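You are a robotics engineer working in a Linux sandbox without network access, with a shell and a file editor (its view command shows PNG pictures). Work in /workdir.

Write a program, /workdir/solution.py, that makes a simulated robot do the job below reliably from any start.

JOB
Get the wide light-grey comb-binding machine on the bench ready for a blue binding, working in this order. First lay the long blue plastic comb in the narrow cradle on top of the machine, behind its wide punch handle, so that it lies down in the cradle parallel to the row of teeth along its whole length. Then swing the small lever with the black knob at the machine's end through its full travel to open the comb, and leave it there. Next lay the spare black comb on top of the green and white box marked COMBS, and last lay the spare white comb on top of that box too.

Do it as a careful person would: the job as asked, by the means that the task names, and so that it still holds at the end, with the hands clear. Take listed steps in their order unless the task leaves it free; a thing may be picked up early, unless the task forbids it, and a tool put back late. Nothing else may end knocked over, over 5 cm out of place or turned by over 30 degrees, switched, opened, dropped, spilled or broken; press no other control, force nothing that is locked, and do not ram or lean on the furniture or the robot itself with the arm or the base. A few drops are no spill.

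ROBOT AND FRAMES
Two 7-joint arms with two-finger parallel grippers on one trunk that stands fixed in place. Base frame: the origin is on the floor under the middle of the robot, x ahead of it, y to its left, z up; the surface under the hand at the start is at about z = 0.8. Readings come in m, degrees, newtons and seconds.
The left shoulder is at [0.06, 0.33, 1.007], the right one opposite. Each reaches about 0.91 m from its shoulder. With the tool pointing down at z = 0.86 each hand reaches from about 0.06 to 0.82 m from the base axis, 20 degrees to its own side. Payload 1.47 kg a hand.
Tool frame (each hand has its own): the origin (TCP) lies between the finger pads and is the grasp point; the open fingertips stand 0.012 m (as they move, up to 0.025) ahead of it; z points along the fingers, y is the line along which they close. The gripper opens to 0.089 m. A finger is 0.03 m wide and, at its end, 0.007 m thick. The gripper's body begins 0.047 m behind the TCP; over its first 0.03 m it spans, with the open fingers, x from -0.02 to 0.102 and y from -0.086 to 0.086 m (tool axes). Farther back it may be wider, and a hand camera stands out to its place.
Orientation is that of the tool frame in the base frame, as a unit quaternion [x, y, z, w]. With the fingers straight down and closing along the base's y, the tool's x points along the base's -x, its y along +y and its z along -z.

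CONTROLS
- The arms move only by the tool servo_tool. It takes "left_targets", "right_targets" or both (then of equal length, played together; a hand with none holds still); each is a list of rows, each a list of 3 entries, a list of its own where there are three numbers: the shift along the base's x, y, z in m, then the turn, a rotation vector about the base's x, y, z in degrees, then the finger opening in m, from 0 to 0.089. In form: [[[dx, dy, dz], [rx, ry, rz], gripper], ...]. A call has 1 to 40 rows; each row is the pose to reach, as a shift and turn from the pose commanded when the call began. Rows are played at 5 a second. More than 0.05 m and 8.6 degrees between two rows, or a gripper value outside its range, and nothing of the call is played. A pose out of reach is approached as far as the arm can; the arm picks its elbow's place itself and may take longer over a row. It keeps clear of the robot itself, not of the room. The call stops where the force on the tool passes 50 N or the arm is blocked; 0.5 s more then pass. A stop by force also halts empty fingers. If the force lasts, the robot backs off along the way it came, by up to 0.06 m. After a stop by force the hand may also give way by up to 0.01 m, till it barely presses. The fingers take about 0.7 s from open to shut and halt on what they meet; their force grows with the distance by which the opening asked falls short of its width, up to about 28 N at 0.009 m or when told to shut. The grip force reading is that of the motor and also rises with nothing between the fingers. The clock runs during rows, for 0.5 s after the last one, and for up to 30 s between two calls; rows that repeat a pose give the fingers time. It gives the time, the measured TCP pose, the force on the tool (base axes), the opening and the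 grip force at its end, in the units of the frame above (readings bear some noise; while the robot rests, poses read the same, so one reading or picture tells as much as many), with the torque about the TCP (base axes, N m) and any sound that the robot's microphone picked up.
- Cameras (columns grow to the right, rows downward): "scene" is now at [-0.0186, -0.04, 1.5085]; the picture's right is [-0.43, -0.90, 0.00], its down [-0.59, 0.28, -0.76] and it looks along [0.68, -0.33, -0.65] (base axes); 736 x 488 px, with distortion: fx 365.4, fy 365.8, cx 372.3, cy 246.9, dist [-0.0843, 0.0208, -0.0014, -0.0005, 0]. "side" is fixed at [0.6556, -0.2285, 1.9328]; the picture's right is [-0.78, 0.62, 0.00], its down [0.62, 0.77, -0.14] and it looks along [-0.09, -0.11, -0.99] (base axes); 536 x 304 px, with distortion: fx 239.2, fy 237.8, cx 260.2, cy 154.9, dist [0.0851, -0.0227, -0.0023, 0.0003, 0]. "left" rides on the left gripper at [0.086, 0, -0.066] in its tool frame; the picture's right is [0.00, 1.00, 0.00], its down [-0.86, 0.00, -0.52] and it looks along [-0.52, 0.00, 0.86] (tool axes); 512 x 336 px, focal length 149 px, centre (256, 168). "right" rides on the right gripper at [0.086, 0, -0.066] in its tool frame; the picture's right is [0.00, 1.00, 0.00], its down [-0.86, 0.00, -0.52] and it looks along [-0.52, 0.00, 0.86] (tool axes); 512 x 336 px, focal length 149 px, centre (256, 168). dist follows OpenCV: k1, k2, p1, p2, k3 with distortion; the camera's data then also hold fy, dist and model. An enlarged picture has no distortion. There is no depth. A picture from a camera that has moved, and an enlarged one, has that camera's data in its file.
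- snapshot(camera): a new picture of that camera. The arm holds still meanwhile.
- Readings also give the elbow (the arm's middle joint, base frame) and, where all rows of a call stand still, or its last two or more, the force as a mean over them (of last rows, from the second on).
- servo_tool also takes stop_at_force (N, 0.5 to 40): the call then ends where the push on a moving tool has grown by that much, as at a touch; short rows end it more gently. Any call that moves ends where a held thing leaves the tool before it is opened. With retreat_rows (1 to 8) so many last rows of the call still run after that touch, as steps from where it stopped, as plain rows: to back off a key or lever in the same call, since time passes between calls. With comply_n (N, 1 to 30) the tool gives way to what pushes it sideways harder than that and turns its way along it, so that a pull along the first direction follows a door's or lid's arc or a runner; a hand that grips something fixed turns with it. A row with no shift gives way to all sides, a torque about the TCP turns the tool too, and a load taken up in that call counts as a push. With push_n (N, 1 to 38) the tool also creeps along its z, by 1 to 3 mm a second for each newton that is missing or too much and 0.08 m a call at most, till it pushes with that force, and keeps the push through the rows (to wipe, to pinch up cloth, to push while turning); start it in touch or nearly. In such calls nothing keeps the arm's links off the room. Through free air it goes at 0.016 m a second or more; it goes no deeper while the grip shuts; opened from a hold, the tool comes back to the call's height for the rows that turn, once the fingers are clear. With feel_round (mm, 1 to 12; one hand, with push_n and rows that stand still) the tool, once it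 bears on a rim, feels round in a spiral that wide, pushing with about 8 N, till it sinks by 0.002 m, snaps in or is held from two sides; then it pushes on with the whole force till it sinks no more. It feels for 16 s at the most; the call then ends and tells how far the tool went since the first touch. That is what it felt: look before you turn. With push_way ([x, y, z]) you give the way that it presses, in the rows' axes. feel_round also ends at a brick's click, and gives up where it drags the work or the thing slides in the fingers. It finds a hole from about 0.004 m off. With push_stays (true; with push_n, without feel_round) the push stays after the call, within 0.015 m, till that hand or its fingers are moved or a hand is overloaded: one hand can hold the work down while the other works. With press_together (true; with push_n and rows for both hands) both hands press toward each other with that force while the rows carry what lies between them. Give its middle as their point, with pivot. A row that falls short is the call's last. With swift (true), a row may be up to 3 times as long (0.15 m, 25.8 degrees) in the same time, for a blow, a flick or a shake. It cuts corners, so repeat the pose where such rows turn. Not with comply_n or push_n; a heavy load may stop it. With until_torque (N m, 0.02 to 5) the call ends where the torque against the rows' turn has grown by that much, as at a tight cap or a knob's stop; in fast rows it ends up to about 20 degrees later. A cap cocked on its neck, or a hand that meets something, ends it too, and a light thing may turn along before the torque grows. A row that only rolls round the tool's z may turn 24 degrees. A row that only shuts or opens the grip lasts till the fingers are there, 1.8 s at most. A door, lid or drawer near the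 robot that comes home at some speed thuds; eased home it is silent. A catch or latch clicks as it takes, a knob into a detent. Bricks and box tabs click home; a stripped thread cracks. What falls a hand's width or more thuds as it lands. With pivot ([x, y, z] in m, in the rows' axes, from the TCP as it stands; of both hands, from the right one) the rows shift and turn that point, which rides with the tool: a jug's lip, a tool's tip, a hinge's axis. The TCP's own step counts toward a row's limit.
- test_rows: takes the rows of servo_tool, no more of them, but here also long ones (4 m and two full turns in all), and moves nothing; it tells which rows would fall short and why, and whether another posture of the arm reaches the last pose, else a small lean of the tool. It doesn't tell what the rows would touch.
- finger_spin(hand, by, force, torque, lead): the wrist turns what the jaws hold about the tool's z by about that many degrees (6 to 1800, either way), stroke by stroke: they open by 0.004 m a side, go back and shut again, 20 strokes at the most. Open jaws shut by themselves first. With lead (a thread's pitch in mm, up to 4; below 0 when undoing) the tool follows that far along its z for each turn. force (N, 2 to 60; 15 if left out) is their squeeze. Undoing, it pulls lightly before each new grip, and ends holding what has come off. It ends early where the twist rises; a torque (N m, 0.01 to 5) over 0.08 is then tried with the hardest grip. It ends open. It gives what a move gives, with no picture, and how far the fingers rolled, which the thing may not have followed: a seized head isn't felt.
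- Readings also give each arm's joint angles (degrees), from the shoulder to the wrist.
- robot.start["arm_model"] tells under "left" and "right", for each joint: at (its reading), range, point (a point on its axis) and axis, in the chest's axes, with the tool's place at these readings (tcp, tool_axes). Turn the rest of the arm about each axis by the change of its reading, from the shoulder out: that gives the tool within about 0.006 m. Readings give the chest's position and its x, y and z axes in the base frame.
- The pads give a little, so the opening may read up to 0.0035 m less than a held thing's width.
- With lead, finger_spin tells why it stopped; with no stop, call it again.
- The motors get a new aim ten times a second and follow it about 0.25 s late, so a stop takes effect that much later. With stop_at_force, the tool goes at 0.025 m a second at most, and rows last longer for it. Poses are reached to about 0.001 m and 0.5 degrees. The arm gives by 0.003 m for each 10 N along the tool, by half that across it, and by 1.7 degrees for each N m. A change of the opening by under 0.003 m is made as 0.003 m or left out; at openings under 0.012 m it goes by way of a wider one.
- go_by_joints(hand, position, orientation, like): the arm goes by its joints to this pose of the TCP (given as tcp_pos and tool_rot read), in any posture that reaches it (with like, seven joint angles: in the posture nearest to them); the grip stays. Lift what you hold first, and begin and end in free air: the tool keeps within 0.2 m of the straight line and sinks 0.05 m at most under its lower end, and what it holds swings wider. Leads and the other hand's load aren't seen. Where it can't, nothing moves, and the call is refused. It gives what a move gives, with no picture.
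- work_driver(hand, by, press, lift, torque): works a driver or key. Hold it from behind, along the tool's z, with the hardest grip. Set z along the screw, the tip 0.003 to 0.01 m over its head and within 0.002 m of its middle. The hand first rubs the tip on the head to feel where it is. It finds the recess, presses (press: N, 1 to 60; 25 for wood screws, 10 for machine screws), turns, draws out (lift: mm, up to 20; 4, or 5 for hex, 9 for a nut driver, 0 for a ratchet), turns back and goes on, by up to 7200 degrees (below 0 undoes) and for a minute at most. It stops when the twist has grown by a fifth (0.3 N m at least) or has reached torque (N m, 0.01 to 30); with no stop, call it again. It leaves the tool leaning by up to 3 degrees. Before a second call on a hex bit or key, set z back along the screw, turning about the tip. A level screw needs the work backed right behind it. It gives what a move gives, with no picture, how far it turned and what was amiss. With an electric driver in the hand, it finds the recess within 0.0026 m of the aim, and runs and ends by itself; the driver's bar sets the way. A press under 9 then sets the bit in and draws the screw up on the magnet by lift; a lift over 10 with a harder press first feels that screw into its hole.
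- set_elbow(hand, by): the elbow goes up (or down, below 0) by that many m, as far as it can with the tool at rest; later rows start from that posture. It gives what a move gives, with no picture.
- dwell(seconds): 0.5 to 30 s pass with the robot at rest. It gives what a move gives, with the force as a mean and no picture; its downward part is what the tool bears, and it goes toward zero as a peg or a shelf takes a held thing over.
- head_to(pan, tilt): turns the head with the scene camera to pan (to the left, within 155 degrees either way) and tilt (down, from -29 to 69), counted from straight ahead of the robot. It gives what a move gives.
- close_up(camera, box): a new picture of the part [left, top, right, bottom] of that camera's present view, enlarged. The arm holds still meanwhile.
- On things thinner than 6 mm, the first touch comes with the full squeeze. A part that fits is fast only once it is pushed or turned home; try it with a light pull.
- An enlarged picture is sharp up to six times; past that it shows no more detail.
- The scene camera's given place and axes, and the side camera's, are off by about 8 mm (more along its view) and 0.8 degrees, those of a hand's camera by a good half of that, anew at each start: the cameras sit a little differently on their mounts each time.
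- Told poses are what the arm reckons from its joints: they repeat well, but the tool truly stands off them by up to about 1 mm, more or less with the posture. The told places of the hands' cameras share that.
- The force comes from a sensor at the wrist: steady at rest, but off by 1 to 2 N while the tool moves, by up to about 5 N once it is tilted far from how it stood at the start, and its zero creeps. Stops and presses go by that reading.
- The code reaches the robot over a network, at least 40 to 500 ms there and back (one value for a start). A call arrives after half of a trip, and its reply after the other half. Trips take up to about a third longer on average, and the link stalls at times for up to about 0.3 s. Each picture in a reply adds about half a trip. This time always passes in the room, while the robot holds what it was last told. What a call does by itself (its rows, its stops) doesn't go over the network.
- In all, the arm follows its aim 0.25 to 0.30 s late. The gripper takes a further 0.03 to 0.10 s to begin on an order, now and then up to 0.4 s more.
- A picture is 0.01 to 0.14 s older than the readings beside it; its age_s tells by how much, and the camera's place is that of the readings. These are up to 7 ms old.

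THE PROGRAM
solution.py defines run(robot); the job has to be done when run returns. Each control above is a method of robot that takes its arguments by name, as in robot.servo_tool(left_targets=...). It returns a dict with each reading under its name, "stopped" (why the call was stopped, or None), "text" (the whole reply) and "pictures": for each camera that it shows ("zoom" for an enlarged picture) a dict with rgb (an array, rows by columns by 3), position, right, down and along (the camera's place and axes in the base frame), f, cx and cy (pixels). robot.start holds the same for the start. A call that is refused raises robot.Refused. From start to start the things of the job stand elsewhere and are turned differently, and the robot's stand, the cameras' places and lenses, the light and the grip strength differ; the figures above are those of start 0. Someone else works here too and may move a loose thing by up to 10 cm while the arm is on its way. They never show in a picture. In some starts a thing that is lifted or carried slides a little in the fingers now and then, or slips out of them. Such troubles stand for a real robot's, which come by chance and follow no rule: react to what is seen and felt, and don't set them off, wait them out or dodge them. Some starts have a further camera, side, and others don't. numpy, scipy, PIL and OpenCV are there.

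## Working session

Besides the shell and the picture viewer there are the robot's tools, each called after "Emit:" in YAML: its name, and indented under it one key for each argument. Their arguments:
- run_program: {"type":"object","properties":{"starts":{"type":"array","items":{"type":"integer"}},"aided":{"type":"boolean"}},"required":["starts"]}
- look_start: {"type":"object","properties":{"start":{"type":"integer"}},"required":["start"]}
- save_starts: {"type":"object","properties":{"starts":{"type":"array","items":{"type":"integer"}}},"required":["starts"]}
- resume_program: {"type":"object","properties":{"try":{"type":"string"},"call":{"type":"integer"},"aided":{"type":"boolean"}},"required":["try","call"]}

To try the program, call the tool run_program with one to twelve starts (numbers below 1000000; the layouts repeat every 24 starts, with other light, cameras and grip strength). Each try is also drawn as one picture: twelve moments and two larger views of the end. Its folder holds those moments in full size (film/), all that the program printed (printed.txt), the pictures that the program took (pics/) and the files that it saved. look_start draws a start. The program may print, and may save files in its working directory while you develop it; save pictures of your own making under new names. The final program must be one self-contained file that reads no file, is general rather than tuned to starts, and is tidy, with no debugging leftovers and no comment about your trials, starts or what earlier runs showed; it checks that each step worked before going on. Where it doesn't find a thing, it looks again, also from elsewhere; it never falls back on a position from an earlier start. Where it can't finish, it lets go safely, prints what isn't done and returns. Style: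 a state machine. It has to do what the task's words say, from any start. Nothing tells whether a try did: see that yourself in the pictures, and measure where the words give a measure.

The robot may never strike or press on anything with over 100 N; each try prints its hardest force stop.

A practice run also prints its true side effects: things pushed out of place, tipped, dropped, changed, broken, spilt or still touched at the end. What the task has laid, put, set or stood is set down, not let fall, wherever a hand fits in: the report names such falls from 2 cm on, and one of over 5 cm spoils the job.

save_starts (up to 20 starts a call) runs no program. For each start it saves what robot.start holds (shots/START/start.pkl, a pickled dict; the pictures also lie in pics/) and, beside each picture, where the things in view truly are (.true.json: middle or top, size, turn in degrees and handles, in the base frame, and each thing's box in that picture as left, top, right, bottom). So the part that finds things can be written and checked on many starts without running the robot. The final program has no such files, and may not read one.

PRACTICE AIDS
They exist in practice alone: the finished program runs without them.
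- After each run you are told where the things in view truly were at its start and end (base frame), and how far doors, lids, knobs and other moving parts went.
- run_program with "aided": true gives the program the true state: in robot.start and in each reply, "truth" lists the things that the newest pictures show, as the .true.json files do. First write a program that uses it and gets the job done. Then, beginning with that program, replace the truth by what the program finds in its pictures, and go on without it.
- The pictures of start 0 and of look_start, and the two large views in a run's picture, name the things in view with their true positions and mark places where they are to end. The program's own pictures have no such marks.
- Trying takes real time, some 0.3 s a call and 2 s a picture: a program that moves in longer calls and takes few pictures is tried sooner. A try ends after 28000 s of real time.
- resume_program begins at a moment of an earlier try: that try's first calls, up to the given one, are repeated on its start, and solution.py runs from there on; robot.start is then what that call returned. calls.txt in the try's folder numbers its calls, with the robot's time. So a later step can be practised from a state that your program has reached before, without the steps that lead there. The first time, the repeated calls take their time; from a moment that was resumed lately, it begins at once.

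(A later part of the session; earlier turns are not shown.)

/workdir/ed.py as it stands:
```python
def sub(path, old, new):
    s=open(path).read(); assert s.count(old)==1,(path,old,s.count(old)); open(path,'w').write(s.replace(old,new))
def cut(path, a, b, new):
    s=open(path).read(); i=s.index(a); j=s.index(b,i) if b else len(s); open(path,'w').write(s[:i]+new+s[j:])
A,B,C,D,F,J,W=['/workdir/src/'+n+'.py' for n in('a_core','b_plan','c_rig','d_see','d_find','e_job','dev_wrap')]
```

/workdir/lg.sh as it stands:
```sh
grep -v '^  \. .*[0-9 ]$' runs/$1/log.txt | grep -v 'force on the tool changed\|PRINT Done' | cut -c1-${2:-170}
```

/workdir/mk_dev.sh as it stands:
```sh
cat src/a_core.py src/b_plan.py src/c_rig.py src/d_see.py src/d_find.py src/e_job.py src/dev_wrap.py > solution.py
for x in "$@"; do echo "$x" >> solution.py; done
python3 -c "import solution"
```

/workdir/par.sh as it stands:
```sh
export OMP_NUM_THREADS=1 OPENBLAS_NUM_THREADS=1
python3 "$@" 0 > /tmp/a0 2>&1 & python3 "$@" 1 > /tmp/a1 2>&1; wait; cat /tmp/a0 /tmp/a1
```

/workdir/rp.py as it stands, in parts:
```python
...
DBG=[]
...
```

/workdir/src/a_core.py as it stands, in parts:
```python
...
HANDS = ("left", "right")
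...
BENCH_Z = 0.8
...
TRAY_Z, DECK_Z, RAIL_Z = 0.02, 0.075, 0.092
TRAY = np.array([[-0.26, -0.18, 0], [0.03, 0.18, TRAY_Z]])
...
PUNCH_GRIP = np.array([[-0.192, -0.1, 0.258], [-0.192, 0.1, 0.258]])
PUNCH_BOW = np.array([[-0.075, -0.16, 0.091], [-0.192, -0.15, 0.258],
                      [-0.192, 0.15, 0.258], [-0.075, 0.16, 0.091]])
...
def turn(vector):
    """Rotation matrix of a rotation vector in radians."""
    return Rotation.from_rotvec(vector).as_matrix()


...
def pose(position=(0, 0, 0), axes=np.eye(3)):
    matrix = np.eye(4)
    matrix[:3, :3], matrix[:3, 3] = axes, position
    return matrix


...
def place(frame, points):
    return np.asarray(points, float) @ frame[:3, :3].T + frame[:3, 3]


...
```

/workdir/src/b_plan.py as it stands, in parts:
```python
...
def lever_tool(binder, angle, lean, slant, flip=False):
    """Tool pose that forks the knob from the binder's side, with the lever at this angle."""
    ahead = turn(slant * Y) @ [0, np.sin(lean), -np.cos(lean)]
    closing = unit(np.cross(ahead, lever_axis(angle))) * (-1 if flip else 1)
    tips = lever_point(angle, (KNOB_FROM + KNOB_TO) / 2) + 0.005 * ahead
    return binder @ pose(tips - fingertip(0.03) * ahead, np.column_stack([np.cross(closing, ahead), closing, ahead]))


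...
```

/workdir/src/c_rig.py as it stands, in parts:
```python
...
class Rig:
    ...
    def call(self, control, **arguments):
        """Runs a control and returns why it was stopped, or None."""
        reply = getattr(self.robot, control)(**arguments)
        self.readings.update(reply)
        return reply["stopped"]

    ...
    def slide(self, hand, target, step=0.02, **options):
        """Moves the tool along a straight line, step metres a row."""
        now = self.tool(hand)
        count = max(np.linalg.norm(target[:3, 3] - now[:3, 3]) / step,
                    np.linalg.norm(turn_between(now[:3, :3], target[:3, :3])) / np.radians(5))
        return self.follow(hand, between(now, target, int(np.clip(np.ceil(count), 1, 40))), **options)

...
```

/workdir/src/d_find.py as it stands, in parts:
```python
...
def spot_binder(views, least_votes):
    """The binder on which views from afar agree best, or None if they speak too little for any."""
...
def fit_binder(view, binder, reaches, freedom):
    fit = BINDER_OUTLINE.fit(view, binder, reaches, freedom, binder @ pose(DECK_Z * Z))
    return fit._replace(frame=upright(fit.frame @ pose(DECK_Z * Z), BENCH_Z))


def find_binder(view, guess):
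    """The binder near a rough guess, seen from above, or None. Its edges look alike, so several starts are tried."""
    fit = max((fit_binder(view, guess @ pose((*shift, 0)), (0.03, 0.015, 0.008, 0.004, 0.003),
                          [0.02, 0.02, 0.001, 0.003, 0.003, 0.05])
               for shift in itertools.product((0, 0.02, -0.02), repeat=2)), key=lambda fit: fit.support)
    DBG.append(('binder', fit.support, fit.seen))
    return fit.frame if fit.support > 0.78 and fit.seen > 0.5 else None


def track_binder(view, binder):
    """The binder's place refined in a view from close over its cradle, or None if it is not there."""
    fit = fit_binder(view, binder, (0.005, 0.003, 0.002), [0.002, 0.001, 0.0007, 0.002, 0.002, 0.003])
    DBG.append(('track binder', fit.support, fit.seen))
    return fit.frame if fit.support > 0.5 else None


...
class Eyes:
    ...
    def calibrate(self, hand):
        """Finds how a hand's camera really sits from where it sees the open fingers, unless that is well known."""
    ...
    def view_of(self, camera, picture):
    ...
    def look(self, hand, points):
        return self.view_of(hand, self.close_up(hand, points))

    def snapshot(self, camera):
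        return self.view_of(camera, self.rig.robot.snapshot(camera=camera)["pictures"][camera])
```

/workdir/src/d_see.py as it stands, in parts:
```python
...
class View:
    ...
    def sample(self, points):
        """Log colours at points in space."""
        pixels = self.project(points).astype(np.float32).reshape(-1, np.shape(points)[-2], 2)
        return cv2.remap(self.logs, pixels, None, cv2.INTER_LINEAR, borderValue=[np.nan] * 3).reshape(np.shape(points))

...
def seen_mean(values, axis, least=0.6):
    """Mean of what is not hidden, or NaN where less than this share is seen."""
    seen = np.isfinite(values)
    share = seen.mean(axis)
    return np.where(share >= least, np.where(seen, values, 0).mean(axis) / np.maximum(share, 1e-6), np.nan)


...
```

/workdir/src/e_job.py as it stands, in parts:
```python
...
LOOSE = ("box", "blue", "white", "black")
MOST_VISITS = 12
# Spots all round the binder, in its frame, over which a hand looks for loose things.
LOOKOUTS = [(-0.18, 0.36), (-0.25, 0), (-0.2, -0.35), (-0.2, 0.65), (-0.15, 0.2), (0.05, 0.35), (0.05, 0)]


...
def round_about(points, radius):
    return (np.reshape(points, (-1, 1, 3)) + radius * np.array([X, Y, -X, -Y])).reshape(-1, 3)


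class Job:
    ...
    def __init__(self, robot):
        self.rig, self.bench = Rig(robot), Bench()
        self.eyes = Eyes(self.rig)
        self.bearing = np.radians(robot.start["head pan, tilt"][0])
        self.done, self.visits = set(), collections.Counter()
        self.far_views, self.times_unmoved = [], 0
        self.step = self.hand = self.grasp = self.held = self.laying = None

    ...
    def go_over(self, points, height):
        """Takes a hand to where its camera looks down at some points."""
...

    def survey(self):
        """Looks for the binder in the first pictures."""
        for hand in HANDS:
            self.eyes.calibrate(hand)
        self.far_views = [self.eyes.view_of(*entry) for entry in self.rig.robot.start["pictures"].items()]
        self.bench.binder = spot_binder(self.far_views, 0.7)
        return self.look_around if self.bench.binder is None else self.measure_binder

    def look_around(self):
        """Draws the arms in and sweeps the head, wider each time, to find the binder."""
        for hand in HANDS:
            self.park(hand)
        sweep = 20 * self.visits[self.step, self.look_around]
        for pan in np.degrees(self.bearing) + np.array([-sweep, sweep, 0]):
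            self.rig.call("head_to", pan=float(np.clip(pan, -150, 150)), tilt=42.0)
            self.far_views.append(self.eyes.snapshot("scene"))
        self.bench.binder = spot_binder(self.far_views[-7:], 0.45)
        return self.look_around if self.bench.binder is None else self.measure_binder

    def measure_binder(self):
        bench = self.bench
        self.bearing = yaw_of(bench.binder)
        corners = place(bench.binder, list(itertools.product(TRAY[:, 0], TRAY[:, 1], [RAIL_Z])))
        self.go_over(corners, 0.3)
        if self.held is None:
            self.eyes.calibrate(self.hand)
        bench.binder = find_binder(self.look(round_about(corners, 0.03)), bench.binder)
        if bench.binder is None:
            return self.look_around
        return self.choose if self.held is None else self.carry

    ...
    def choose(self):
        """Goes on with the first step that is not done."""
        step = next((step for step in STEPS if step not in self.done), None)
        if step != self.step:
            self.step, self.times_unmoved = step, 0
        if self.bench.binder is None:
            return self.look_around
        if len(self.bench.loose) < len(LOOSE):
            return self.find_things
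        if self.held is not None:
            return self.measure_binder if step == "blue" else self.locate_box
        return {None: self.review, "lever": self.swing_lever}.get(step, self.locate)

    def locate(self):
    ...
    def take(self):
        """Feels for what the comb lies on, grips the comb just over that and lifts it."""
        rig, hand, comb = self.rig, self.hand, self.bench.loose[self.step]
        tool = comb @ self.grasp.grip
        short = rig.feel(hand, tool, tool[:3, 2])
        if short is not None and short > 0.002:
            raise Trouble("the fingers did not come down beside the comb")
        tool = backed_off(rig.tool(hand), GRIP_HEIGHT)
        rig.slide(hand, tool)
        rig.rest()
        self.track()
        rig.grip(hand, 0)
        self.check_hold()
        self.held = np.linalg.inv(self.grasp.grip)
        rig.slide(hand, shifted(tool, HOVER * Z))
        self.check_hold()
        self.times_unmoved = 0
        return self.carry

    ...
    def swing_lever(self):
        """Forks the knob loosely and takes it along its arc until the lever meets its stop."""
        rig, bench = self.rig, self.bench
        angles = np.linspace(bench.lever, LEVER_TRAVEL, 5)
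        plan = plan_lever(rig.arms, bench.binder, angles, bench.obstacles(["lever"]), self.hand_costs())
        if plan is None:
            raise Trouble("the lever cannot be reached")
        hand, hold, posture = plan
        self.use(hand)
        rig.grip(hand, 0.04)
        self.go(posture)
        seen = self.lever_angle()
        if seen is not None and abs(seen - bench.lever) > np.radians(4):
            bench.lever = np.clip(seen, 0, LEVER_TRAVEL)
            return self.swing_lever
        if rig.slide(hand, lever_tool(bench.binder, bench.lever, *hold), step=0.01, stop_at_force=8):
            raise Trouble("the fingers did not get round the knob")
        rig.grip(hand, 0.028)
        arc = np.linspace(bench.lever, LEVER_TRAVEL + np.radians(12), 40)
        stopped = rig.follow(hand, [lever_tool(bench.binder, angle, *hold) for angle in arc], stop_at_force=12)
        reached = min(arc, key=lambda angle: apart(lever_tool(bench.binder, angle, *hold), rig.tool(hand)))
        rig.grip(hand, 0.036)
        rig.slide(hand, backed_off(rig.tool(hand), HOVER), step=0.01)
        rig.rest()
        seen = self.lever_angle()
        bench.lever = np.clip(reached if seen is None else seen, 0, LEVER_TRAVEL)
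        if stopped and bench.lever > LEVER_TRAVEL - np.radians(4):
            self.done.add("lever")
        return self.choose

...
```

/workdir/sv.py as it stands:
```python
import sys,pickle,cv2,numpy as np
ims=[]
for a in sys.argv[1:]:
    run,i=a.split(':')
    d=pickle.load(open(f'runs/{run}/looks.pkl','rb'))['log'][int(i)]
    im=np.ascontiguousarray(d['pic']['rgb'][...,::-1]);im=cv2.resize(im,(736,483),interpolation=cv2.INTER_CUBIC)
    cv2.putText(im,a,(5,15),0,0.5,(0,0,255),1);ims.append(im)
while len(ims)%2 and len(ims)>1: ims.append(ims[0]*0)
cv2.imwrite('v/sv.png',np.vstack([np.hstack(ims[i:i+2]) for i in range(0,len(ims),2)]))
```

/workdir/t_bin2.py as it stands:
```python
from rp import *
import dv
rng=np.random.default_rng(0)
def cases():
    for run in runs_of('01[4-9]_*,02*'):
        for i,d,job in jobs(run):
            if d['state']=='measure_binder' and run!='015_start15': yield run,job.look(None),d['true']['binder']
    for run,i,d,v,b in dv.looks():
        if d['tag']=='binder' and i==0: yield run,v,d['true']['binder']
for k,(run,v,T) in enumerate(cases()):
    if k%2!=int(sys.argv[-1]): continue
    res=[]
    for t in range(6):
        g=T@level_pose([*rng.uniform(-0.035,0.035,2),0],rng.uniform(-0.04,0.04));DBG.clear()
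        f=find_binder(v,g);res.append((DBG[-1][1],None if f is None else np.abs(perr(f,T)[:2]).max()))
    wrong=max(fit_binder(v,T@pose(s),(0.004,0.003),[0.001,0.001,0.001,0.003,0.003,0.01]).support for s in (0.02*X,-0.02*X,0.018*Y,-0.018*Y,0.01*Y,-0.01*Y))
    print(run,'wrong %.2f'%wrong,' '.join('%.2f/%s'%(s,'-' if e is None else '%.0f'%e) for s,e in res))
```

View /workdir/v/sv.png

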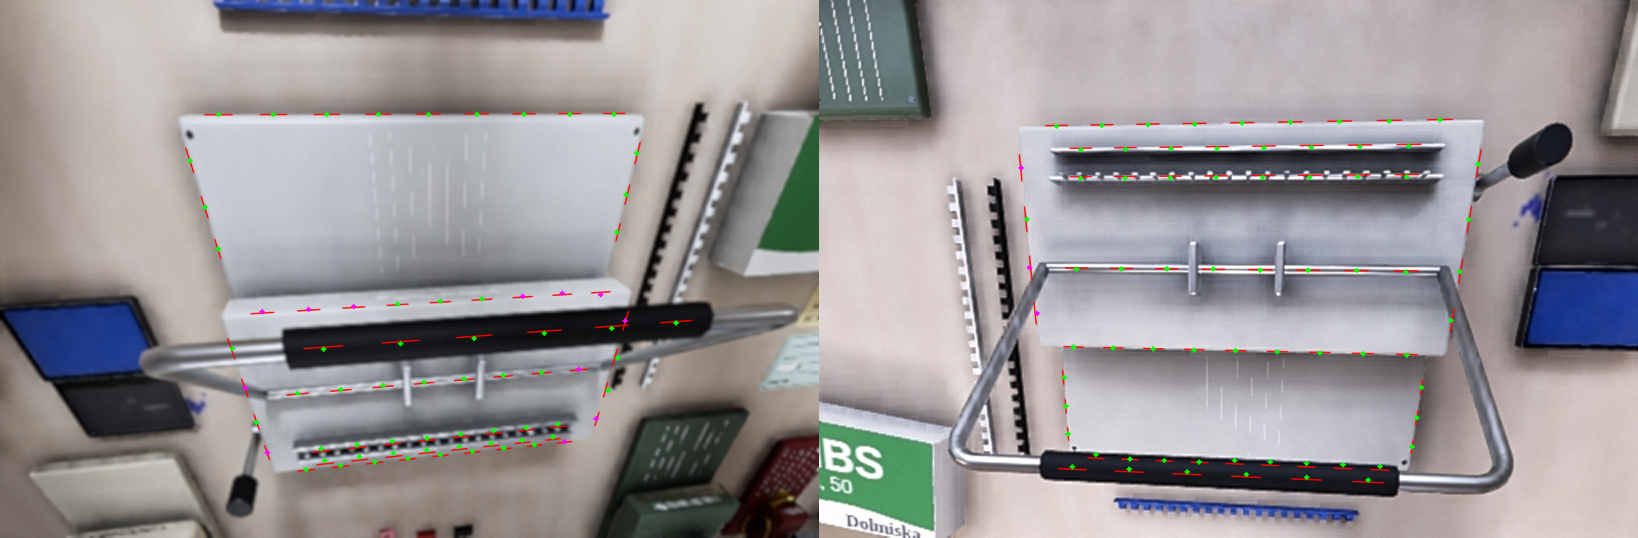

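```bash
cd /workdir && python3 - <<'E'
from ed import *
cut(F,"def find_binder(","def track_binder",'''def centred_on_grip(view, binder):
    """The binder shifted sideways to where the punch handle's black grip is seen between its steel ends."""
    sides = np.arange(-200, 201) / 1000
    grey = view.sample(place(binder, PUNCH_GRIP.mean(0) + np.outer(sides, Y))).mean(-1)
    beyond = np.abs(sides[70:-70]) - PUNCH_GRIP[1, 1]
    pattern = np.sign(beyond) * (beyond > -0.03)
    matches = np.correlate(np.nan_to_num(grey - np.nanmean(grey)), pattern, "same")
    return binder @ pose(sides[130 + np.argmax(matches[130:-130])] * Y)


def find_binder(view, guess):
    """The binder near a rough guess, seen from above, or None. Its two rails look alike, so it is tried thrice."""
    fits = []
    for shift in (0, 0.02, -0.02):
        rough = fit_binder(view, guess @ pose(shift * X), (0.03, 0.015, 0.008), [0.02, 0.02, 0.001, 0.003, 0.003, 0.05])
        fits.append(fit_binder(view, centred_on_grip(view, rough.frame), (0.008, 0.004, 0.003),
                               [0.01, 0.003, 0.001, 0.003, 0.003, 0.03]))
    fit = max(fits, key=lambda fit: fit.support)
    DBG.append(('binder', fit.support, fit.seen))
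    return fit.frame if fit.support > 0.58 and fit.seen > 0.5 else None


''')
cut(J,"    def survey(self):","    def measure_binder",'''    def survey(self):
        """Looks for the binder in the first pictures."""
        for hand in HANDS:
            self.eyes.calibrate(hand)
        views = [self.eyes.view_of(*entry) for entry in self.rig.robot.start["pictures"].items()]
        self.bench.binder = spot_binder(views, 0.7)
        return self.look_around if self.bench.binder is None else self.measure_binder

    def look_around(self):
        """Looks for the binder with the head and with a hand held high, in another direction each time."""
        pan, tilt = self.rig.robot.start["head pan, tilt"]
        pan += SWEEPS[(self.visits[self.step, self.look_around] - 1) % len(SWEEPS)]
        self.bearing = np.radians(pan)
        gaze = np.clip(0.7 / np.tan(np.radians(max(tilt, 20))), 0.5, 0.75) * turn(self.bearing * Z) @ X
        self.go_over(round_about(gaze + BENCH_Z * Z, 0.15), 0.42)
        self.rig.call("head_to", pan=float(np.clip(pan, -150, 150)), tilt=45.0)
        self.bench.binder = spot_binder([self.eyes.snapshot(camera) for camera in (self.hand, "scene")], 0.2)
        return self.look_around if self.bench.binder is None else self.measure_binder

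''')
sub(J,"        self.far_views, self.times_unmoved = [], 0\n","        self.times_unmoved = 0\n")
sub(J,"MOST_VISITS = 12\n","MOST_VISITS = 12\n# Degrees by which the search for the binder is turned from where the head looks at the start.\nSWEEPS = (0, -25, 25, -45, 45)\n")
sub(J,'''        return {None: self.review, "lever": self.swing_lever}.get(step, self.locate)
''','''        if step == "lever":
            return self.swing_lever if self.binder_is_fresh else self.measure_binder
        return self.review if step is None else self.locate
''')
sub(J,"        self.times_unmoved = 0\n        self.step = self.hand","        self.times_unmoved, self.binder_is_fresh = 0, False\n        self.step = self.hand")
sub(J,'''            return self.look_around
        return self.choose if self.held is None else self.carry
''','''            return self.look_around
        self.binder_is_fresh = True
        return self.choose if self.held is None else self.carry
''')
sub(J,'''        if rig.slide(hand, lever_tool(bench.binder, bench.lever, *hold), step=0.01, stop_at_force=8):''','''        self.binder_is_fresh = False
        if rig.slide(hand, lever_tool(bench.binder, bench.lever, *hold), step=0.01, stop_at_force=8):''')
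E
sed -i 's/for t in range(6)/for t in range(4)/; s/-0.035,0.035/-0.04,0.04/' t_bin2.py; time sh par.sh t_bin2.py
```

```text
<string>:113: RuntimeWarning: Mean of empty slice
014_start10 wrong 0.68 0.73/1 0.64/5 0.72/1 0.79/2
014_start18 wrong 0.84 0.95/0 0.95/0 0.95/0 0.95/0
015_start0 wrong 0.72 0.81/2 0.81/2 0.81/2 0.81/2
015_start22 wrong 0.84 0.92/0 0.92/0 0.92/0 0.92/0
015_start9 wrong 0.86 0.96/4 0.96/4 0.96/4 0.96/4
012_start2 wrong 0.84 0.71/69 0.71/70 0.77/42 0.71/69
012_start5 wrong 0.83 0.77/42 0.69/70 0.69/69 0.69/69
012_start12 wrong 0.82 0.71/70 0.62/111 0.77/44 0.77/44
012_start14 wrong 0.85 0.77/45 0.69/75 0.77/45 0.69/75
012_start18 wrong 0.84 0.72/69 0.31/- 0.71/69 0.78/42
<string>:113: RuntimeWarning: Mean of empty slice
014_start13 wrong 0.82 0.91/2 0.66/8 0.91/2 0.91/2
014_start8 wrong 0.81 0.92/2 0.92/2 0.92/2 0.92/2
015_start17 wrong 0.80 0.91/1 0.91/1 0.91/1 0.91/1
015_start7 wrong 0.84 0.95/2 0.94/2 0.95/2 0.94/2
012_start1 wrong 0.82 0.75/42 0.75/42 0.67/68 0.67/69
012_start4 wrong 0.79 0.67/67 0.66/67 0.70/53 0.67/67
012_start7 wrong 0.83 0.77/45 0.71/71 0.71/71 0.71/71
012_start13 wrong 0.82 0.72/54 0.60/111 0.77/43 0.77/43
012_start17 wrong 0.82 0.75/45 0.67/72 0.75/45 0.67/72
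real	1m4.232s
user	1m57.864s
sys	0m0.859s
```

```bash
cd /workdir && python3 - <<'E'
from ed import *
cut(F,"def centred_on_grip(","def track_binder",'''def centred_on_grip(view, binder):
    """The binder shifted sideways to where the punch handle's black grip is seen between its steel ends."""
    shifts, offsets = np.arange(-60, 61) / 1000, np.arange(2, 25) / 1000

    def grey(sides):
        points = PUNCH_GRIP.mean(0) + (shifts[:, None] + sides)[..., None] * Y
        return seen_mean(view.sample(place(binder, points)).mean(-1), 1)

    steps = sum(np.nan_to_num(grey(end + np.sign(end) * offsets) - grey(end - np.sign(end) * offsets))
                for end in PUNCH_GRIP[:, 1])
    return binder @ pose(shifts[np.argmax(steps)] * Y) if steps.max() > 0.5 else binder


def find_binder(view, guess):
    """The binder near a rough guess, seen from above, or None. Its edges look alike, so several starts are tried."""
    fits = []
    for shift in (0, 0.02, -0.02):
        rough = fit_binder(view, guess @ pose(shift * X), (0.03, 0.015, 0.008), [0.02, 0.02, 0.001, 0.003, 0.003, 0.05])
        fits += [fit_binder(view, start, (0.015, 0.008, 0.004, 0.003), [0.01, 0.005, 0.001, 0.003, 0.003, 0.03])
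                 for start in (rough.frame, centred_on_grip(view, rough.frame))]
    fit = max(fits, key=lambda fit: fit.support)
    DBG.append(('binder', fit.support, fit.seen))
    return fit.frame if fit.support > 0.6 and fit.seen > 0.5 else None


''')
sub(J,'''        corners = place(bench.binder, list(itertools.product(TRAY[:, 0], TRAY[:, 1], [RAIL_Z])))
        self.go_over(corners, 0.3)
        if self.held is None:
            self.eyes.calibrate(self.hand)
        bench.binder = find_binder(self.look(round_about(corners, 0.03)), bench.binder)
''','''        corners = place(bench.binder, list(itertools.product(TRAY[:, 0], TRAY[:, 1], [RAIL_Z])))
        self.go_over(corners, 0.3)
        if self.held is None:
            self.eyes.calibrate(self.hand)
        view = self.look(round_about([*corners, *place(bench.binder, PUNCH_BOW)], 0.04))
        bench.binder = find_binder(view, bench.binder)
''')
E
time sh par.sh t_bin2.py
```

```text
014_start10 wrong 0.68 0.73/1 0.67/3 0.73/1 0.73/1
014_start18 wrong 0.84 0.95/0 0.95/0 0.95/0 0.95/0
015_start0 wrong 0.72 0.81/2 0.81/2 0.81/2 0.81/2
015_start22 wrong 0.84 0.92/0 0.92/0 0.92/0 0.92/0
015_start9 wrong 0.86 0.96/4 0.96/4 0.96/4 0.96/4
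012_start2 wrong 0.84 0.93/2 0.93/2 0.83/28 0.93/2
012_start5 wrong 0.83 0.82/29 0.94/1 0.94/1 0.94/1
012_start12 wrong 0.82 0.93/1 0.77/44 0.81/26 0.82/15
012_start14 wrong 0.85 0.83/25 0.93/2 0.83/25 0.93/2
012_start18 wrong 0.84 0.95/1 0.84/17 0.95/1 0.83/29
014_start13 wrong 0.82 0.91/2 0.91/2 0.91/2 0.91/2
014_start8 wrong 0.81 0.92/2 0.92/2 0.92/2 0.92/2
015_start17 wrong 0.80 0.91/1 0.91/1 0.91/0 0.91/1
015_start7 wrong 0.84 0.95/2 0.95/2 0.95/2 0.95/2
012_start1 wrong 0.82 0.82/28 0.83/28 0.92/2 0.92/2
012_start4 wrong 0.79 0.87/2 0.87/2 0.79/19 0.87/2
012_start7 wrong 0.83 0.83/27 0.94/2 0.94/2 0.94/2
012_start13 wrong 0.82 0.95/2 0.77/43 0.82/28 0.82/28
012_start17 wrong 0.82 0.82/27 0.92/2 0.82/27 0.92/2
real	1m58.550s
user	3m43.247s
sys	0m0.801s
```

```bash
cd /workdir && python3 - <<'E'
from ed import *
cut(F,"def centred_on_grip(","def track_binder",'''def grip_offset(view, binder):
    """How far sideways the punch handle's black grip is seen between its steel ends, or None."""
    shifts, offsets = np.arange(-70, 71) / 1000, np.arange(2, 25) / 1000

    def grey(sides):
        points = PUNCH_GRIP.mean(0) + (shifts[:, None] + sides)[..., None] * Y
        return seen_mean(view.sample(place(binder, points)).mean(-1), 1)

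    steps = sum(np.nan_to_num(grey(end + np.sign(end) * offsets) - grey(end - np.sign(end) * offsets))
                for end in PUNCH_GRIP[:, 1])
    DBG.append(('grip', steps.max(), shifts[np.argmax(steps)] * 1000))
    return shifts[np.argmax(steps)] if steps.max() > 0.7 else None


def find_binder(view, guess):
    """The binder near a rough guess, seen from above, or None. Its two rails look alike, so it is tried thrice."""
    fits = []
    for shift in (0, 0.02, -0.02):
        rough = fit_binder(view, guess @ pose(shift * X), (0.03, 0.015, 0.008), [0.02, 0.02, 0.001, 0.003, 0.003, 0.05])
        side = grip_offset(view, rough.frame)
        if side is not None:
            fits.append(fit_binder(view, rough.frame @ pose(side * Y), (0.015, 0.008, 0.004, 0.003),
                                   [0.01, 0.003, 0.001, 0.003, 0.003, 0.03]))
    for fit in sorted(fits, key=lambda fit: -fit.support):
        side = grip_offset(view, fit.frame)
        DBG.append(('binder', fit.support, fit.seen))
        if fit.support > 0.6 and fit.seen > 0.5 and side is not None and abs(side) < 0.008:
            return fit.frame
    return None


''')
sub(J,'''        self.go_over(corners, 0.3)
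''','''        corners = np.vstack([corners, place(bench.binder, PUNCH_BOW[1:3] + 0.01 * Z)])
        self.go_over(corners, 0.26)
''')
sub(J,"        view = self.look(round_about([*corners, *place(bench.binder, PUNCH_BOW)], 0.04))\n        bench.binder = find_binder(view, bench.binder)\n","        bench.binder = find_binder(self.look(round_about(corners, 0.04)), bench.binder)\n")
s=open('t_bin2.py').read()
s=s.replace("res.append((DBG[-1][1],","res.append((DBG[-1][1],[np.round(x[1:],1).tolist() for x in DBG if x[0]=='grip'][-1],").replace("'%.2f/%s'%(s,","'%.2f%s/%s'%(s,g,").replace("for s,e in res","for s,g,e in res")
open('t_bin2.py','w').write(s)
E
time sh par.sh t_bin2.py | cut -c1-130
```

```text
014_start10 wrong 0.68 0.72[2.7, 2.0]/1 0.63[2.4, -1.0]/5 0.73[2.7, 2.0]/1 0.75[2.8, 2.0]/2
014_start18 wrong 0.84 0.95[2.6, 1.0]/0 0.95[2.6, 1.0]/0 0.95[2.6, 1.0]/0 0.95[2.6, 1.0]/0
015_start0 wrong 0.72 0.81[1.9, 2.0]/2 0.81[1.9, 2.0]/2 0.81[1.9, 2.0]/2 0.81[1.9, 2.0]/2
015_start22 wrong 0.84 0.92[3.2, 1.0]/0 0.92[3.2, 1.0]/0 0.92[3.2, 1.0]/0 0.92[3.2, 1.0]/0
015_start9 wrong 0.86 0.96[3.1, 0.0]/4 0.96[3.1, 0.0]/4 0.96[3.1, 0.0]/4 0.96[3.1, 0.0]/4
012_start2 wrong 0.84 0.00[0.0, -70.0]/- 0.00[0.0, -70.0]/- 0.00[0.0, -70.0]/- 0.00[0.0, -70.0]/-
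012_start5 wrong 0.83 0.00[0.0, -70.0]/- 0.00[0.0, -70.0]/- 0.39[1.1, -1.0]/- 0.00[0.0, -70.0]/-
012_start12 wrong 0.82 0.00[0.0, -70.0]/- 0.25[0.8, 0.0]/- 0.00[0.0, -70.0]/- 0.00[0.0, -70.0]/-
012_start14 wrong 0.85 0.00[0.0, -70.0]/- 0.00[0.0, -70.0]/- 0.00[0.0, -70.0]/- 0.00[0.0, -70.0]/-
012_start18 wrong 0.84 0.00[0.0, -70.0]/- 0.00[0.0, -70.0]/- 0.46[0.8, -1.0]/- 0.00[0.0, -70.0]/-
014_start13 wrong 0.82 0.91[2.7, 1.0]/2 0.91[2.7, 0.0]/2 0.91[2.7, 1.0]/2 0.91[2.7, 1.0]/2
014_start8 wrong 0.81 0.92[2.2, -1.0]/2 0.92[2.2, -1.0]/2 0.92[2.2, -1.0]/2 0.92[2.2, -1.0]/2
015_start17 wrong 0.80 0.91[2.3, 3.0]/1 0.91[2.3, 3.0]/1 0.91[2.3, 2.0]/1 0.91[2.3, 3.0]/1
015_start7 wrong 0.84 0.95[2.6, 0.0]/2 0.95[2.6, 0.0]/2 0.95[2.6, 0.0]/2 0.95[2.6, 0.0]/2
012_start1 wrong 0.82 0.00[0.0, -70.0]/- 0.00[0.0, -70.0]/- 0.00[0.0, -70.0]/- 0.38[1.0, 5.0]/-
012_start4 wrong 0.79 0.00[0.0, -70.0]/- 0.00[0.0, -70.0]/- 0.00[0.0, -70.0]/- 0.00[0.0, -70.0]/-
012_start7 wrong 0.83 0.00[0.0, -70.0]/- 0.00[0.0, -70.0]/- 0.34[0.5, -3.0]/- 0.00[0.0, -70.0]/-
012_start13 wrong 0.82 0.00[0.0, -70.0]/- 0.00[0.0, -70.0]/- 0.00[0.0, -70.0]/- 0.00[0.0, -70.0]/-
012_start17 wrong 0.82 0.00[0.0, -70.0]/- 0.39[1.0, -3.0]/- 0.00[0.0, -70.0]/- 0.00[0.0, -70.0]/-
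real	0m50.570s
user	1m37.868s
sys	0m0.837s
```

```bash
cd /workdir && sed -i 's/if steps.max() > 0.7 else None/if steps.max() > 1.2 else None/' src/d_find.py && sh mk_dev.sh "DROP_SIDE = True"
```

```text
(no output)
```

Emit:
run_program:
  starts: [0,15,42,11,23,16]
  aided: true

```text
start 0: the program ran to its end; ended at 343 s after 179 calls; force stops 0; side effects: none; picture: runs/016_start0/film.png
truly, at the start (base frame, m): binding comb middle [0.375, -0.375, 0.806], turned 45.0 degrees; comb cradle top [0.601, -0.601, 0.875], turned -135.0 degrees; comb opening lever middle [0.461, -0.727, 0.928], turned to 0.0 degrees (shut 0.0, open 70.0); binding comb middle [0.679, -0.339, 0.806], turned -45.0 degrees; comb box middle [0.731, -0.077, 0.83], turned -144.0 degrees; binding comb middle [0.707, -0.311, 0.806], turned -45.0 degrees; comb binder lever middle [0.489, -0.488, 1.011], turned to -0.0 degrees (shut 0.0, open 55.0)
truly, at the end (base frame, m): binding comb middle [0.599, -0.603, 0.881], turned 45.0 degrees; comb cradle top [0.601, -0.601, 0.875], turned -135.0 degrees; comb opening lever middle [0.41, -0.675, 0.877], turned to 70.0 degrees (shut 0.0, open 70.0); binding comb middle [0.742, -0.099, 0.866], turned 36.0 degrees; comb box middle [0.731, -0.077, 0.83], turned -144.0 degrees; binding comb middle [0.72, -0.06, 0.866], turned -144.0 degrees
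truly, parts that move: comb opening lever turns from 0 (shut) to 70 (open) degrees: 0 at the start, 0 to 70 on the way, 70 at the end; comb binder lever turns from 0 (shut) to 55 (open) degrees: -0 at the start, -0 to -0 on the way, -0 at the end; time stamp print bar slides from 0 (shut) to 2 (open) mm: -0 at the start, -0 to -0 on the way, -0 at the end; check writer lever turns from 0 (shut) to 55 (open) degrees: -0 at the start, -0 to -0 on the way, -0 at the end; bench window right crank turns from 0 (shut) to 1440 (open) degrees: 0 at the start, 0 to 0 on the way, 0 at the end

start 15: the program ran to its end; ended at 83 s after 29 calls; force stops 0; side effects: none; picture: runs/016_start15/film.png
truly, at the start (base frame, m): binding comb middle [0.3, -0.53, 0.806], turned 0.0 degrees; comb cradle top [0.3, -0.85, 0.875], turned 180.0 degrees; comb opening lever middle [0.112, -0.84, 0.928], turned to 0.0 degrees (shut 0.0, open 70.0); binding comb middle [0.54, -0.72, 0.806], turned -90.0 degrees; comb box middle [0.672, -0.691, 0.83], turned 90.0 degrees; binding comb middle [0.58, -0.72, 0.806], turned -90.0 degrees; comb binder lever middle [0.3, -0.691, 1.011], turned to -0.0 degrees (shut 0.0, open 55.0); ink pad middle [-0.02, -0.786, 0.808], turned -180.0 degrees; time stamp print bar middle [-0.07, -1.036, 0.952], slid to -0.0 (shut 0.0, open 0.002); comb binder middle [0.3, -0.735, 0.846], turned 180.0 degrees; rubber stamp middle [-0.15, -0.776, 0.839], turned 180.0 degrees; time stamp machine middle [-0.07, -1.001, 0.875], turned 180.0 degrees
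truly, at the end (base frame, m): binding comb middle [0.3, -0.53, 0.806], turned 0.0 degrees; comb cradle top [0.3, -0.85, 0.875], turned 180.0 degrees; comb opening lever middle [0.112, -0.84, 0.928], turned to 0.0 degrees (shut 0.0, open 70.0); binding comb middle [0.54, -0.72, 0.806], turned -90.0 degrees; comb box middle [0.672, -0.691, 0.83], turned 90.0 degrees; binding comb middle [0.58, -0.72, 0.806], turned -90.0 degrees
truly, parts that move: comb opening lever turns from 0 (shut) to 70 (open) degrees: 0 at the start, 0 to 0 on the way, 0 at the end; comb binder lever turns from 0 (shut) to 55 (open) degrees: -0 at the start, -0 to -0 on the way, -0 at the end; time stamp print bar slides from 0 (shut) to 2 (open) mm: -0 at the start, -0 to -0 on the way, -0 at the end; sharpener crank turns from 0 (shut) to 360 (open) degrees: 0 at the start, 0 to 0 on the way, 0 at the end
measure_binder: there is no place to look from
find_things: there is no place to look from
find_things: there is no place to look from
find_things: there is no place to look from
find_things: there is no place to look from
find_things: there is no place to look from
find_things: there is no place to look from
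find_things: there is no place to look from
find_things: there is no place to look from
find_things: there is no place to look from
find_things: there is no place to look from
find_things: there is no place to look from
find_things: there is no place to look from
Not done: laying the blue comb in the cradle
Not done: swinging the lever through its travel
Not done: laying the black comb on the box
Not done: laying the white comb on the box

start 42: the program ran to its end; ended at 573 s after 307 calls; force stops 0; side effects: none; picture: runs/016_start42/film.png
truly, at the start (base frame, m): binding comb middle [0.25, -0.58, 0.806], turned 0.0 degrees; comb cradle top [0.25, -0.9, 0.875], turned 180.0 degrees; comb opening lever middle [0.062, -0.89, 0.928], turned to 0.0 degrees (shut 0.0, open 70.0); binding comb middle [0.49, -0.77, 0.806], turned -90.0 degrees; comb box middle [0.713, -0.629, 0.83], turned -153.0 degrees; binding comb middle [0.53, -0.77, 0.806], turned -90.0 degrees; comb binder lever middle [0.25, -0.741, 1.011], turned to -0.0 degrees (shut 0.0, open 55.0); comb binder middle [0.25, -0.785, 0.846], turned 180.0 degrees; ink pad middle [-0.07, -0.836, 0.808], turned 180.0 degrees; rubber stamp middle [-0.2, -0.826, 0.839], turned 180.0 degrees
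truly, at the end (base frame, m): binding comb middle [0.303, -0.617, 0.806], turned 1.0 degrees; comb cradle top [0.25, -0.9, 0.875], turned 180.0 degrees; comb opening lever middle [0.062, -0.89, 0.928], turned to 0.0 degrees (shut 0.0, open 70.0); binding comb middle [0.49, -0.77, 0.806], turned -90.0 degrees; comb box middle [0.713, -0.629, 0.83], turned -153.0 degrees; binding comb middle [0.53, -0.77, 0.806], turned -90.0 degrees
truly, parts that move: comb opening lever turns from 0 (shut) to 70 (open) degrees: 0 at the start, 0 to 0 on the way, 0 at the end; comb binder lever turns from 0 (shut) to 55 (open) degrees: -0 at the start, -0 to -0 on the way, -0 at the end
take: the blue comb is not where it was
take: the fingers did not come down beside the comb
take: the fingers did not come down beside the comb
take: the fingers did not come down beside the comb
take: the fingers did not come down beside the comb
take: the fingers did not come down beside the comb
take: the fingers did not come down beside the comb
take: the fingers did not come down beside the comb
take: the fingers did not come down beside the comb
take: the fingers did not come down beside the comb
take: the fingers did not come down beside the comb
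take: the fingers did not come down beside the comb
Not done: laying the blue comb in the cradle
Not done: swinging the lever through its travel
Not done: laying the black comb on the box
Not done: laying the white comb on the box

start 11: the program ran to its end; ended at 341 s after 177 calls; force stops 0; side effects: none; picture: runs/016_start11/film.png
truly, at the start (base frame, m): binding comb middle [0.33, 0.4, 0.806], turned 90.0 degrees; comb cradle top [0.65, 0.4, 0.875], turned -90.0 degrees; comb opening lever middle [0.64, 0.212, 0.928], turned to 0.0 degrees (shut 0.0, open 70.0); binding comb middle [0.52, 0.64, 0.806], turned 0.0 degrees; comb box middle [0.354, 0.861, 0.83], turned -81.0 degrees; binding comb middle [0.52, 0.68, 0.806], turned 0.0 degrees; comb binder lever middle [0.491, 0.4, 1.011], turned to -0.0 degrees (shut 0.0, open 55.0); comb binder middle [0.535, 0.4, 0.846], turned -90.0 degrees
truly, at the end (base frame, m): binding comb middle [0.649, 0.398, 0.881], turned 90.0 degrees; comb cradle top [0.65, 0.4, 0.875], turned -90.0 degrees; comb opening lever middle [0.567, 0.212, 0.877], turned to 70.0 degrees (shut 0.0, open 70.0); binding comb middle [0.373, 0.865, 0.866], turned 100.0 degrees; comb box middle [0.354, 0.861, 0.83], turned -81.0 degrees; binding comb middle [0.333, 0.858, 0.866], turned 99.0 degrees
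truly, parts that move: comb opening lever turns from 0 (shut) to 70 (open) degrees: 0 at the start, 0 to 70 on the way, 70 at the end; comb binder lever turns from 0 (shut) to 55 (open) degrees: -0 at the start, -0 to -0 on the way, -0 at the end; sharpener crank turns from 0 (shut) to 360 (open) degrees: 0 at the start, 0 to 0 on the way, 0 at the end; time stamp print bar slides from 0 (shut) to 2 (open) mm: -0 at the start, -0 to -0 on the way, -0 at the end; check writer lever turns from 0 (shut) to 55 (open) degrees: -0 at the start, -0 to -0 on the way, -0 at the end; bench window right crank turns from 0 (shut) to 1440 (open) degrees: 0 at the start, 0 to 0 on the way, 0 at the end

start 23: the program ran to its end; ended at 420 s after 231 calls; force stops 0; side effects: none; picture: runs/016_start23/film.png
truly, at the start (base frame, m): binding comb middle [0.33, 0.3, 0.806], turned 90.0 degrees; comb cradle top [0.65, 0.3, 0.875], turned -90.0 degrees; comb opening lever middle [0.64, 0.112, 0.928], turned to 0.0 degrees (shut 0.0, open 70.0); binding comb middle [0.52, 0.54, 0.806], turned 0.0 degrees; comb box middle [0.344, 0.774, 0.83], turned -97.0 degrees; binding comb middle [0.52, 0.58, 0.806], turned 0.0 degrees; comb binder lever middle [0.491, 0.3, 1.011], turned to -0.0 degrees (shut 0.0, open 55.0)
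truly, at the end (base frame, m): binding comb middle [0.65, 0.298, 0.881], turned 90.0 degrees; comb cradle top [0.65, 0.3, 0.875], turned -90.0 degrees; comb opening lever middle [0.567, 0.112, 0.877], turned to 70.0 degrees (shut 0.0, open 70.0); binding comb middle [0.366, 0.773, 0.866], turned 83.0 degrees; comb box middle [0.344, 0.774, 0.83], turned -97.0 degrees; binding comb middle [0.324, 0.779, 0.866], turned 83.0 degrees
truly, parts that move: comb opening lever turns from 0 (shut) to 70 (open) degrees: 0 at the start, 0 to 70 on the way, 70 at the end; comb binder lever turns from 0 (shut) to 55 (open) degrees: -0 at the start, -0 to -0 on the way, -0 at the end; sharpener crank turns from 0 (shut) to 360 (open) degrees: 0 at the start, 0 to 0 on the way, 0 at the end; check writer lever turns from 0 (shut) to 55 (open) degrees: -0 at the start, -0 to -0 on the way, -0 at the end; time stamp print bar slides from 0 (shut) to 2 (open) mm: -0 at the start, -0 to -0 on the way, -0 at the end; bench window right crank turns from 0 (shut) to 1440 (open) degrees: 0 at the start, 0 to 0 on the way, 0 at the end
take: the fingers did not come down beside the comb
take: the fingers did not come down beside the comb

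start 16: the program ran to its end; ended at 341 s after 199 calls; force stops 0; side effects: none; picture: runs/016_start16/film.png
truly, at the start (base frame, m): binding comb middle [0.23, 0.05, 0.806], turned 90.0 degrees; comb cradle top [0.55, 0.05, 0.875], turned -90.0 degrees; comb opening lever middle [0.54, -0.138, 0.928], turned to 0.0 degrees (shut 0.0, open 70.0); binding comb middle [0.42, 0.29, 0.806], turned 0.0 degrees; comb box middle [0.294, 0.592, 0.83], turned -98.0 degrees; binding comb middle [0.42, 0.33, 0.806], turned 0.0 degrees; comb binder lever middle [0.391, 0.05, 1.011], turned to -0.0 degrees (shut 0.0, open 55.0); comb binder middle [0.435, 0.05, 0.846], turned -90.0 degrees; check writer lever middle [0.741, 0.42, 0.973], turned to -0.0 degrees (shut 0.0, open 55.0)
truly, at the end (base frame, m): binding comb middle [0.55, 0.048, 0.881], turned 90.0 degrees; comb cradle top [0.55, 0.05, 0.875], turned -90.0 degrees; comb opening lever middle [0.467, -0.138, 0.877], turned to 70.0 degrees (shut 0.0, open 70.0); binding comb middle [0.321, 0.587, 0.866], turned 83.0 degrees; comb box middle [0.294, 0.592, 0.83], turned -98.0 degrees; binding comb middle [0.275, 0.598, 0.866], turned 83.0 degrees
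truly, parts that move: comb opening lever turns from 0 (shut) to 70 (open) degrees: 0 at the start, 0 to 70 on the way, 70 at the end; comb binder lever turns from 0 (shut) to 55 (open) degrees: -0 at the start, -0 to -0 on the way, -0 at the end; check writer lever turns from 0 (shut) to 55 (open) degrees: -0 at the start, -0 to -0 on the way, -0 at the end; time stamp print bar slides from 0 (shut) to 2 (open) mm: -0 at the start, -0 to -0 on the way, -0 at the end; sharpener crank turns from 0 (shut) to 360 (open) degrees: 0 at the start, 0 to 0 on the way, 0 at the end; bench window left lock lever turns from 0 (shut) to 140 (open) degrees: -0 at the start, -0 to -0 on the way, -0 at the end; bench window right lock lever turns from 0 (shut) to 140 (open) degrees: -0 at the start, -0 to -0 on the way, -0 at the end; seal embosser lever turns from 0 (shut) to 55 (open) degrees: -0 at the start, -0 to -0 on the way, -0 at the end
```

```bash
cd /workdir && sh lg.sh 016_start15 170 | head -8; echo ====; sh lg.sh 016_start42 170 | head -40; echo ====; python3 sm.py 016_start0,016_start11,016_start23,016_start16; grep -n -B8 -m1 'come down beside' runs/016_start42/log.txt | cut -c1-220
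```

```text
STATE survey None 0 
  spot_binder #1 None mount[1.0,1.0] mount[0.96,1.0] votes[0.01,0.19,0.19,0.23,0.26,0.47]
STATE look_around None 0 
  spot_binder #3 [304.1, 654.5, 0.0, -6.1, 0.0] votes[0.06,0.14,0.18,0.34,0.15,0.24]
STATE measure_binder None 24 
PRINT measure_binder: there is no place to look from
STATE recover None 24 
STATE find_things blue 35 
====
STATE survey None 0 
  spot_binder #1 None mount[1.0,1.0] mount[1.0,1.0] votes[0.18,0.1,0.27,0.17,0.42,0.44]
STATE look_around None 0 
  spot_binder #3 None votes[0.0,0.05,0.03,0.05,0.03,0.09]
STATE look_around None 26 
  spot_binder #5 [1.0, -2.4, 0.0, -0.2, 0.0] votes[0.08,0.08,0.1,0.12,0.12,0.35]
STATE measure_binder None 42 
  find_binder #6 [1.9, -2.5, 0.0, -0.1, 0.0] grip[2.62,1.0] grip[2.62,1.0] grip[2.61,1.0] grip[2.62,1.0] binder[0.92,1.0]
STATE find_things blue 57 
  find_box #7 [0.9, 1.5, 0.0, 0.5, 0.0] box[0.99,1.0,0.95]
  find_comb #7 ('blue', None) 
  find_comb #7 ('white', [-0.8, 0.2, 0.0, -0.0, 0.0]) comb[0.63,0.96,0.95,-0.24] comb[0.64,0.96,0.98,0.27]
  find_comb #7 ('black', [1.9, -1.3, 0.0, -0.1, 0.0]) comb[0.73,0.96,1.03,0.26]
  find_comb #8 ('blue', [-2.4, -5.0, 0.0, -0.1, 0.0]) comb[0.7,0.97,0.76,-0.0]
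STATE locate blue 77 
  find_comb #9 ('blue', [-2.5, -5.2, 0.0, -0.1, 0.0]) comb[0.65,0.95,0.47,-0.0]
  find_comb #10 ('black', None) comb[0.29,0.46,1.05,-0.19] comb[0.31,0.47,0.95,-0.2]
STATE approach blue 85 
  plan_grasp #10 ('right', 0.0, 0.0, [0.0, 0.0]) 
  track_comb #11 [-1.2, -2.8, 0.0, 0.6, 0.0] track[0.53,0.68,0.0,0.42] wave[0.62]
STATE take blue 96 
  feel -1.9
   TRUE blue off [ 53. -36.   0.] tilt 0
  track_comb #12 None track[-0.08,0.21,6.91,0.0]
PRINT take: the blue comb is not where it was
STATE recover blue 113 
STATE locate blue 119 
  find_comb #13 ('blue', [-5.2, -3.1, 0.0, 1.6, 0.0]) comb[0.65,0.86,1.01,0.0] comb[0.63,0.85,0.9,0.0]
  find_comb #14 ('blue', [-2.9, -3.7, 0.0, 1.0, 0.0]) comb[0.69,0.92,0.92,0.0] comb[0.29,0.94,0.54,0.0] comb[0.38,0.81,0.63,0.0]
  find_comb #15 ('white', None) 
  find_comb #16 ('black', None) comb[0.26,0.56,0.27,0.78] comb[0.32,0.93,0.61,-0.2] comb[0.26,0.56,0.27,0.8]
STATE approach blue 134 
  plan_grasp #16 ('right', 3.8, 0.06, [30.0, 0.0]) 
  track_comb #17 [-2.9, -1.6, 0.0, 0.6, 0.0] track[0.22,0.29,0.48,0.3] wave[0.24]
STATE take blue 146 
  feel 9.9
PRINT take: the fingers did not come down beside the comb
STATE recover blue 155 
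STATE locate blue 161 
  find_comb #18 ('blue', [-2.9, -3.6, 0.0, 1.1, 0.0]) comb[0.7,0.92,0.89,0.0] comb[0.38,0.81,0.6,0.0]
====
== 016_start0 surv meas find BLUE swin COMB COMB revi fini
END 343 cpu 78
== 016_start11 surv meas find BLUE swin COMB COMB revi fini
  find_comb #34 ('black', [-2.9, 28.6, 0.0, -0.9, 0.0]) comb[0.41,0.94,0.25,0.59] comb[0.44,0.95,0.42,-0.5]
END 341 cpu 84
== 016_start16 surv meas find BLUE swin COMB COMB revi fini
  find_box #6 [1.2, 6.5, 0.0, 1.0, 0.0] box[0.78,1.0,0.88]
  find_comb #8 ('black', [-7.0, -1.8, 0.0, 3.2, 0.0]) comb[0.49,0.9,0.7,-0.1]
END 341 cpu 88
== 016_start23 surv meas find BLUE swin loca appr take ! reco loca appr take ! reco COMB COMB revi fini
PRINT take: the fingers did not come down beside the comb
PRINT take: the fingers did not come down beside the comb
END 420 cpu 102
59-  . 142.4 servo r [0.2982, -0.6208, 1.0623] F [0.1, -0.6, -0.1] w 0.0261  
60-  . 144.4 go_by r [0.3254, -0.6199, 0.8932] F [1.6, -0.9, 0.0] w 0.0261 2.0 
61-  track_comb #17 [-2.9, -1.6, 0.0, 0.6, 0.0] track[0.22,0.29,0.48,0.3] wave[0.24]
62-STATE take blue 146 
63-  . 148.8 servo r [0.3504, -0.6174, 0.8493] F [0.9, -1.1, -0.3] w 0.0261  
64-  . 150.9 servo r [0.3502, -0.6173, 0.8493] F [1.3, -0.7, -0.6] w 0.0261  
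65-  . 153.9 servo r [0.3556, -0.6167, 0.8408] F [1.2, -0.9, -0.2] w 0.0261  stopped in row 5 (right hand): the force on the tool changed by as much as was asked; the commanded pose now lies on the row's lin
66-  feel 9.9
67:PRINT take: the fingers did not come down beside the comb
```

```bash
cd /workdir && sh lg.sh 016_start23 150 | grep -B7 -A1 'come down' | grep -v 'find_box\|None)' ; sh lg.sh 016_start42 100 | grep 'feel\|plan_grasp\|track_comb' | tail -22 | head -12; python3 sv.py 016_start15:2 016_start42:2 016_start42:14 016_start42:17
```

```text
  find_comb #18 ('white', [1.9, -0.6, 0.0, -0.1, 0.0]) comb[0.65,0.92,0.95,0.29]
STATE approach black 186 
  plan_grasp #18 ('left', 0.72, -0.04, [10.0, 0.0]) 
  track_comb #19 [-0.4, -1.3, 0.0, -0.6, 0.0] track[0.5,0.71,0.24,0.12] wave[0.82]
STATE take black 199 
  feel 9.8
PRINT take: the fingers did not come down beside the comb
STATE recover black 211 
--
  find_comb #23 ('white', [1.8, 2.1, 0.0, -0.4, 0.0]) comb[0.68,0.95,1.07,0.57] comb[0.29,0.76,0.72,0.4]
STATE approach black 232 
  plan_grasp #23 ('left', 1.29, 0.0, [0.0, 0.0]) 
  track_comb #24 [-1.4, -0.3, 0.0, -1.2, 0.0] track[0.44,0.66,0.72,0.06] wave[0.8]
STATE take black 243 
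  feel 9.3
PRINT take: the fingers did not come down beside the comb
STATE recover black 255 
  feel 9.8
  plan_grasp #32 ('right', 4.29, 0.09, [-30.0, 0.0]) 
  track_comb #33 [-2.1, -2.7, 0.0, -0.2, 0.0] track[0.56,0.74,0.0,0.42] wave[0.73]
  feel 10.1
  plan_grasp #36 ('right', 3.77, 0.06, [30.0, 0.0]) 
  track_comb #37 [-2.1, -1.6, 0.0, 0.3, 0.0] track[0.23,0.3,0.48,0.42] wave[0.14]
  feel 10.6
  plan_grasp #40 ('right', 3.82, 0.06, [30.0, 0.0]) 
  track_comb #41 [-2.2, -1.6, 0.0, 0.0, 0.0] track[0.22,0.3,0.0,0.42] wave[0.22]
  feel 10.4
  plan_grasp #44 ('right', 3.77, 0.06, [30.0, 0.0]) 
  track_comb #45 [-2.2, -1.3, 0.0, 0.1, 0.0] track[0.23,0.3,0.24,0.48] wave[0.3]
```

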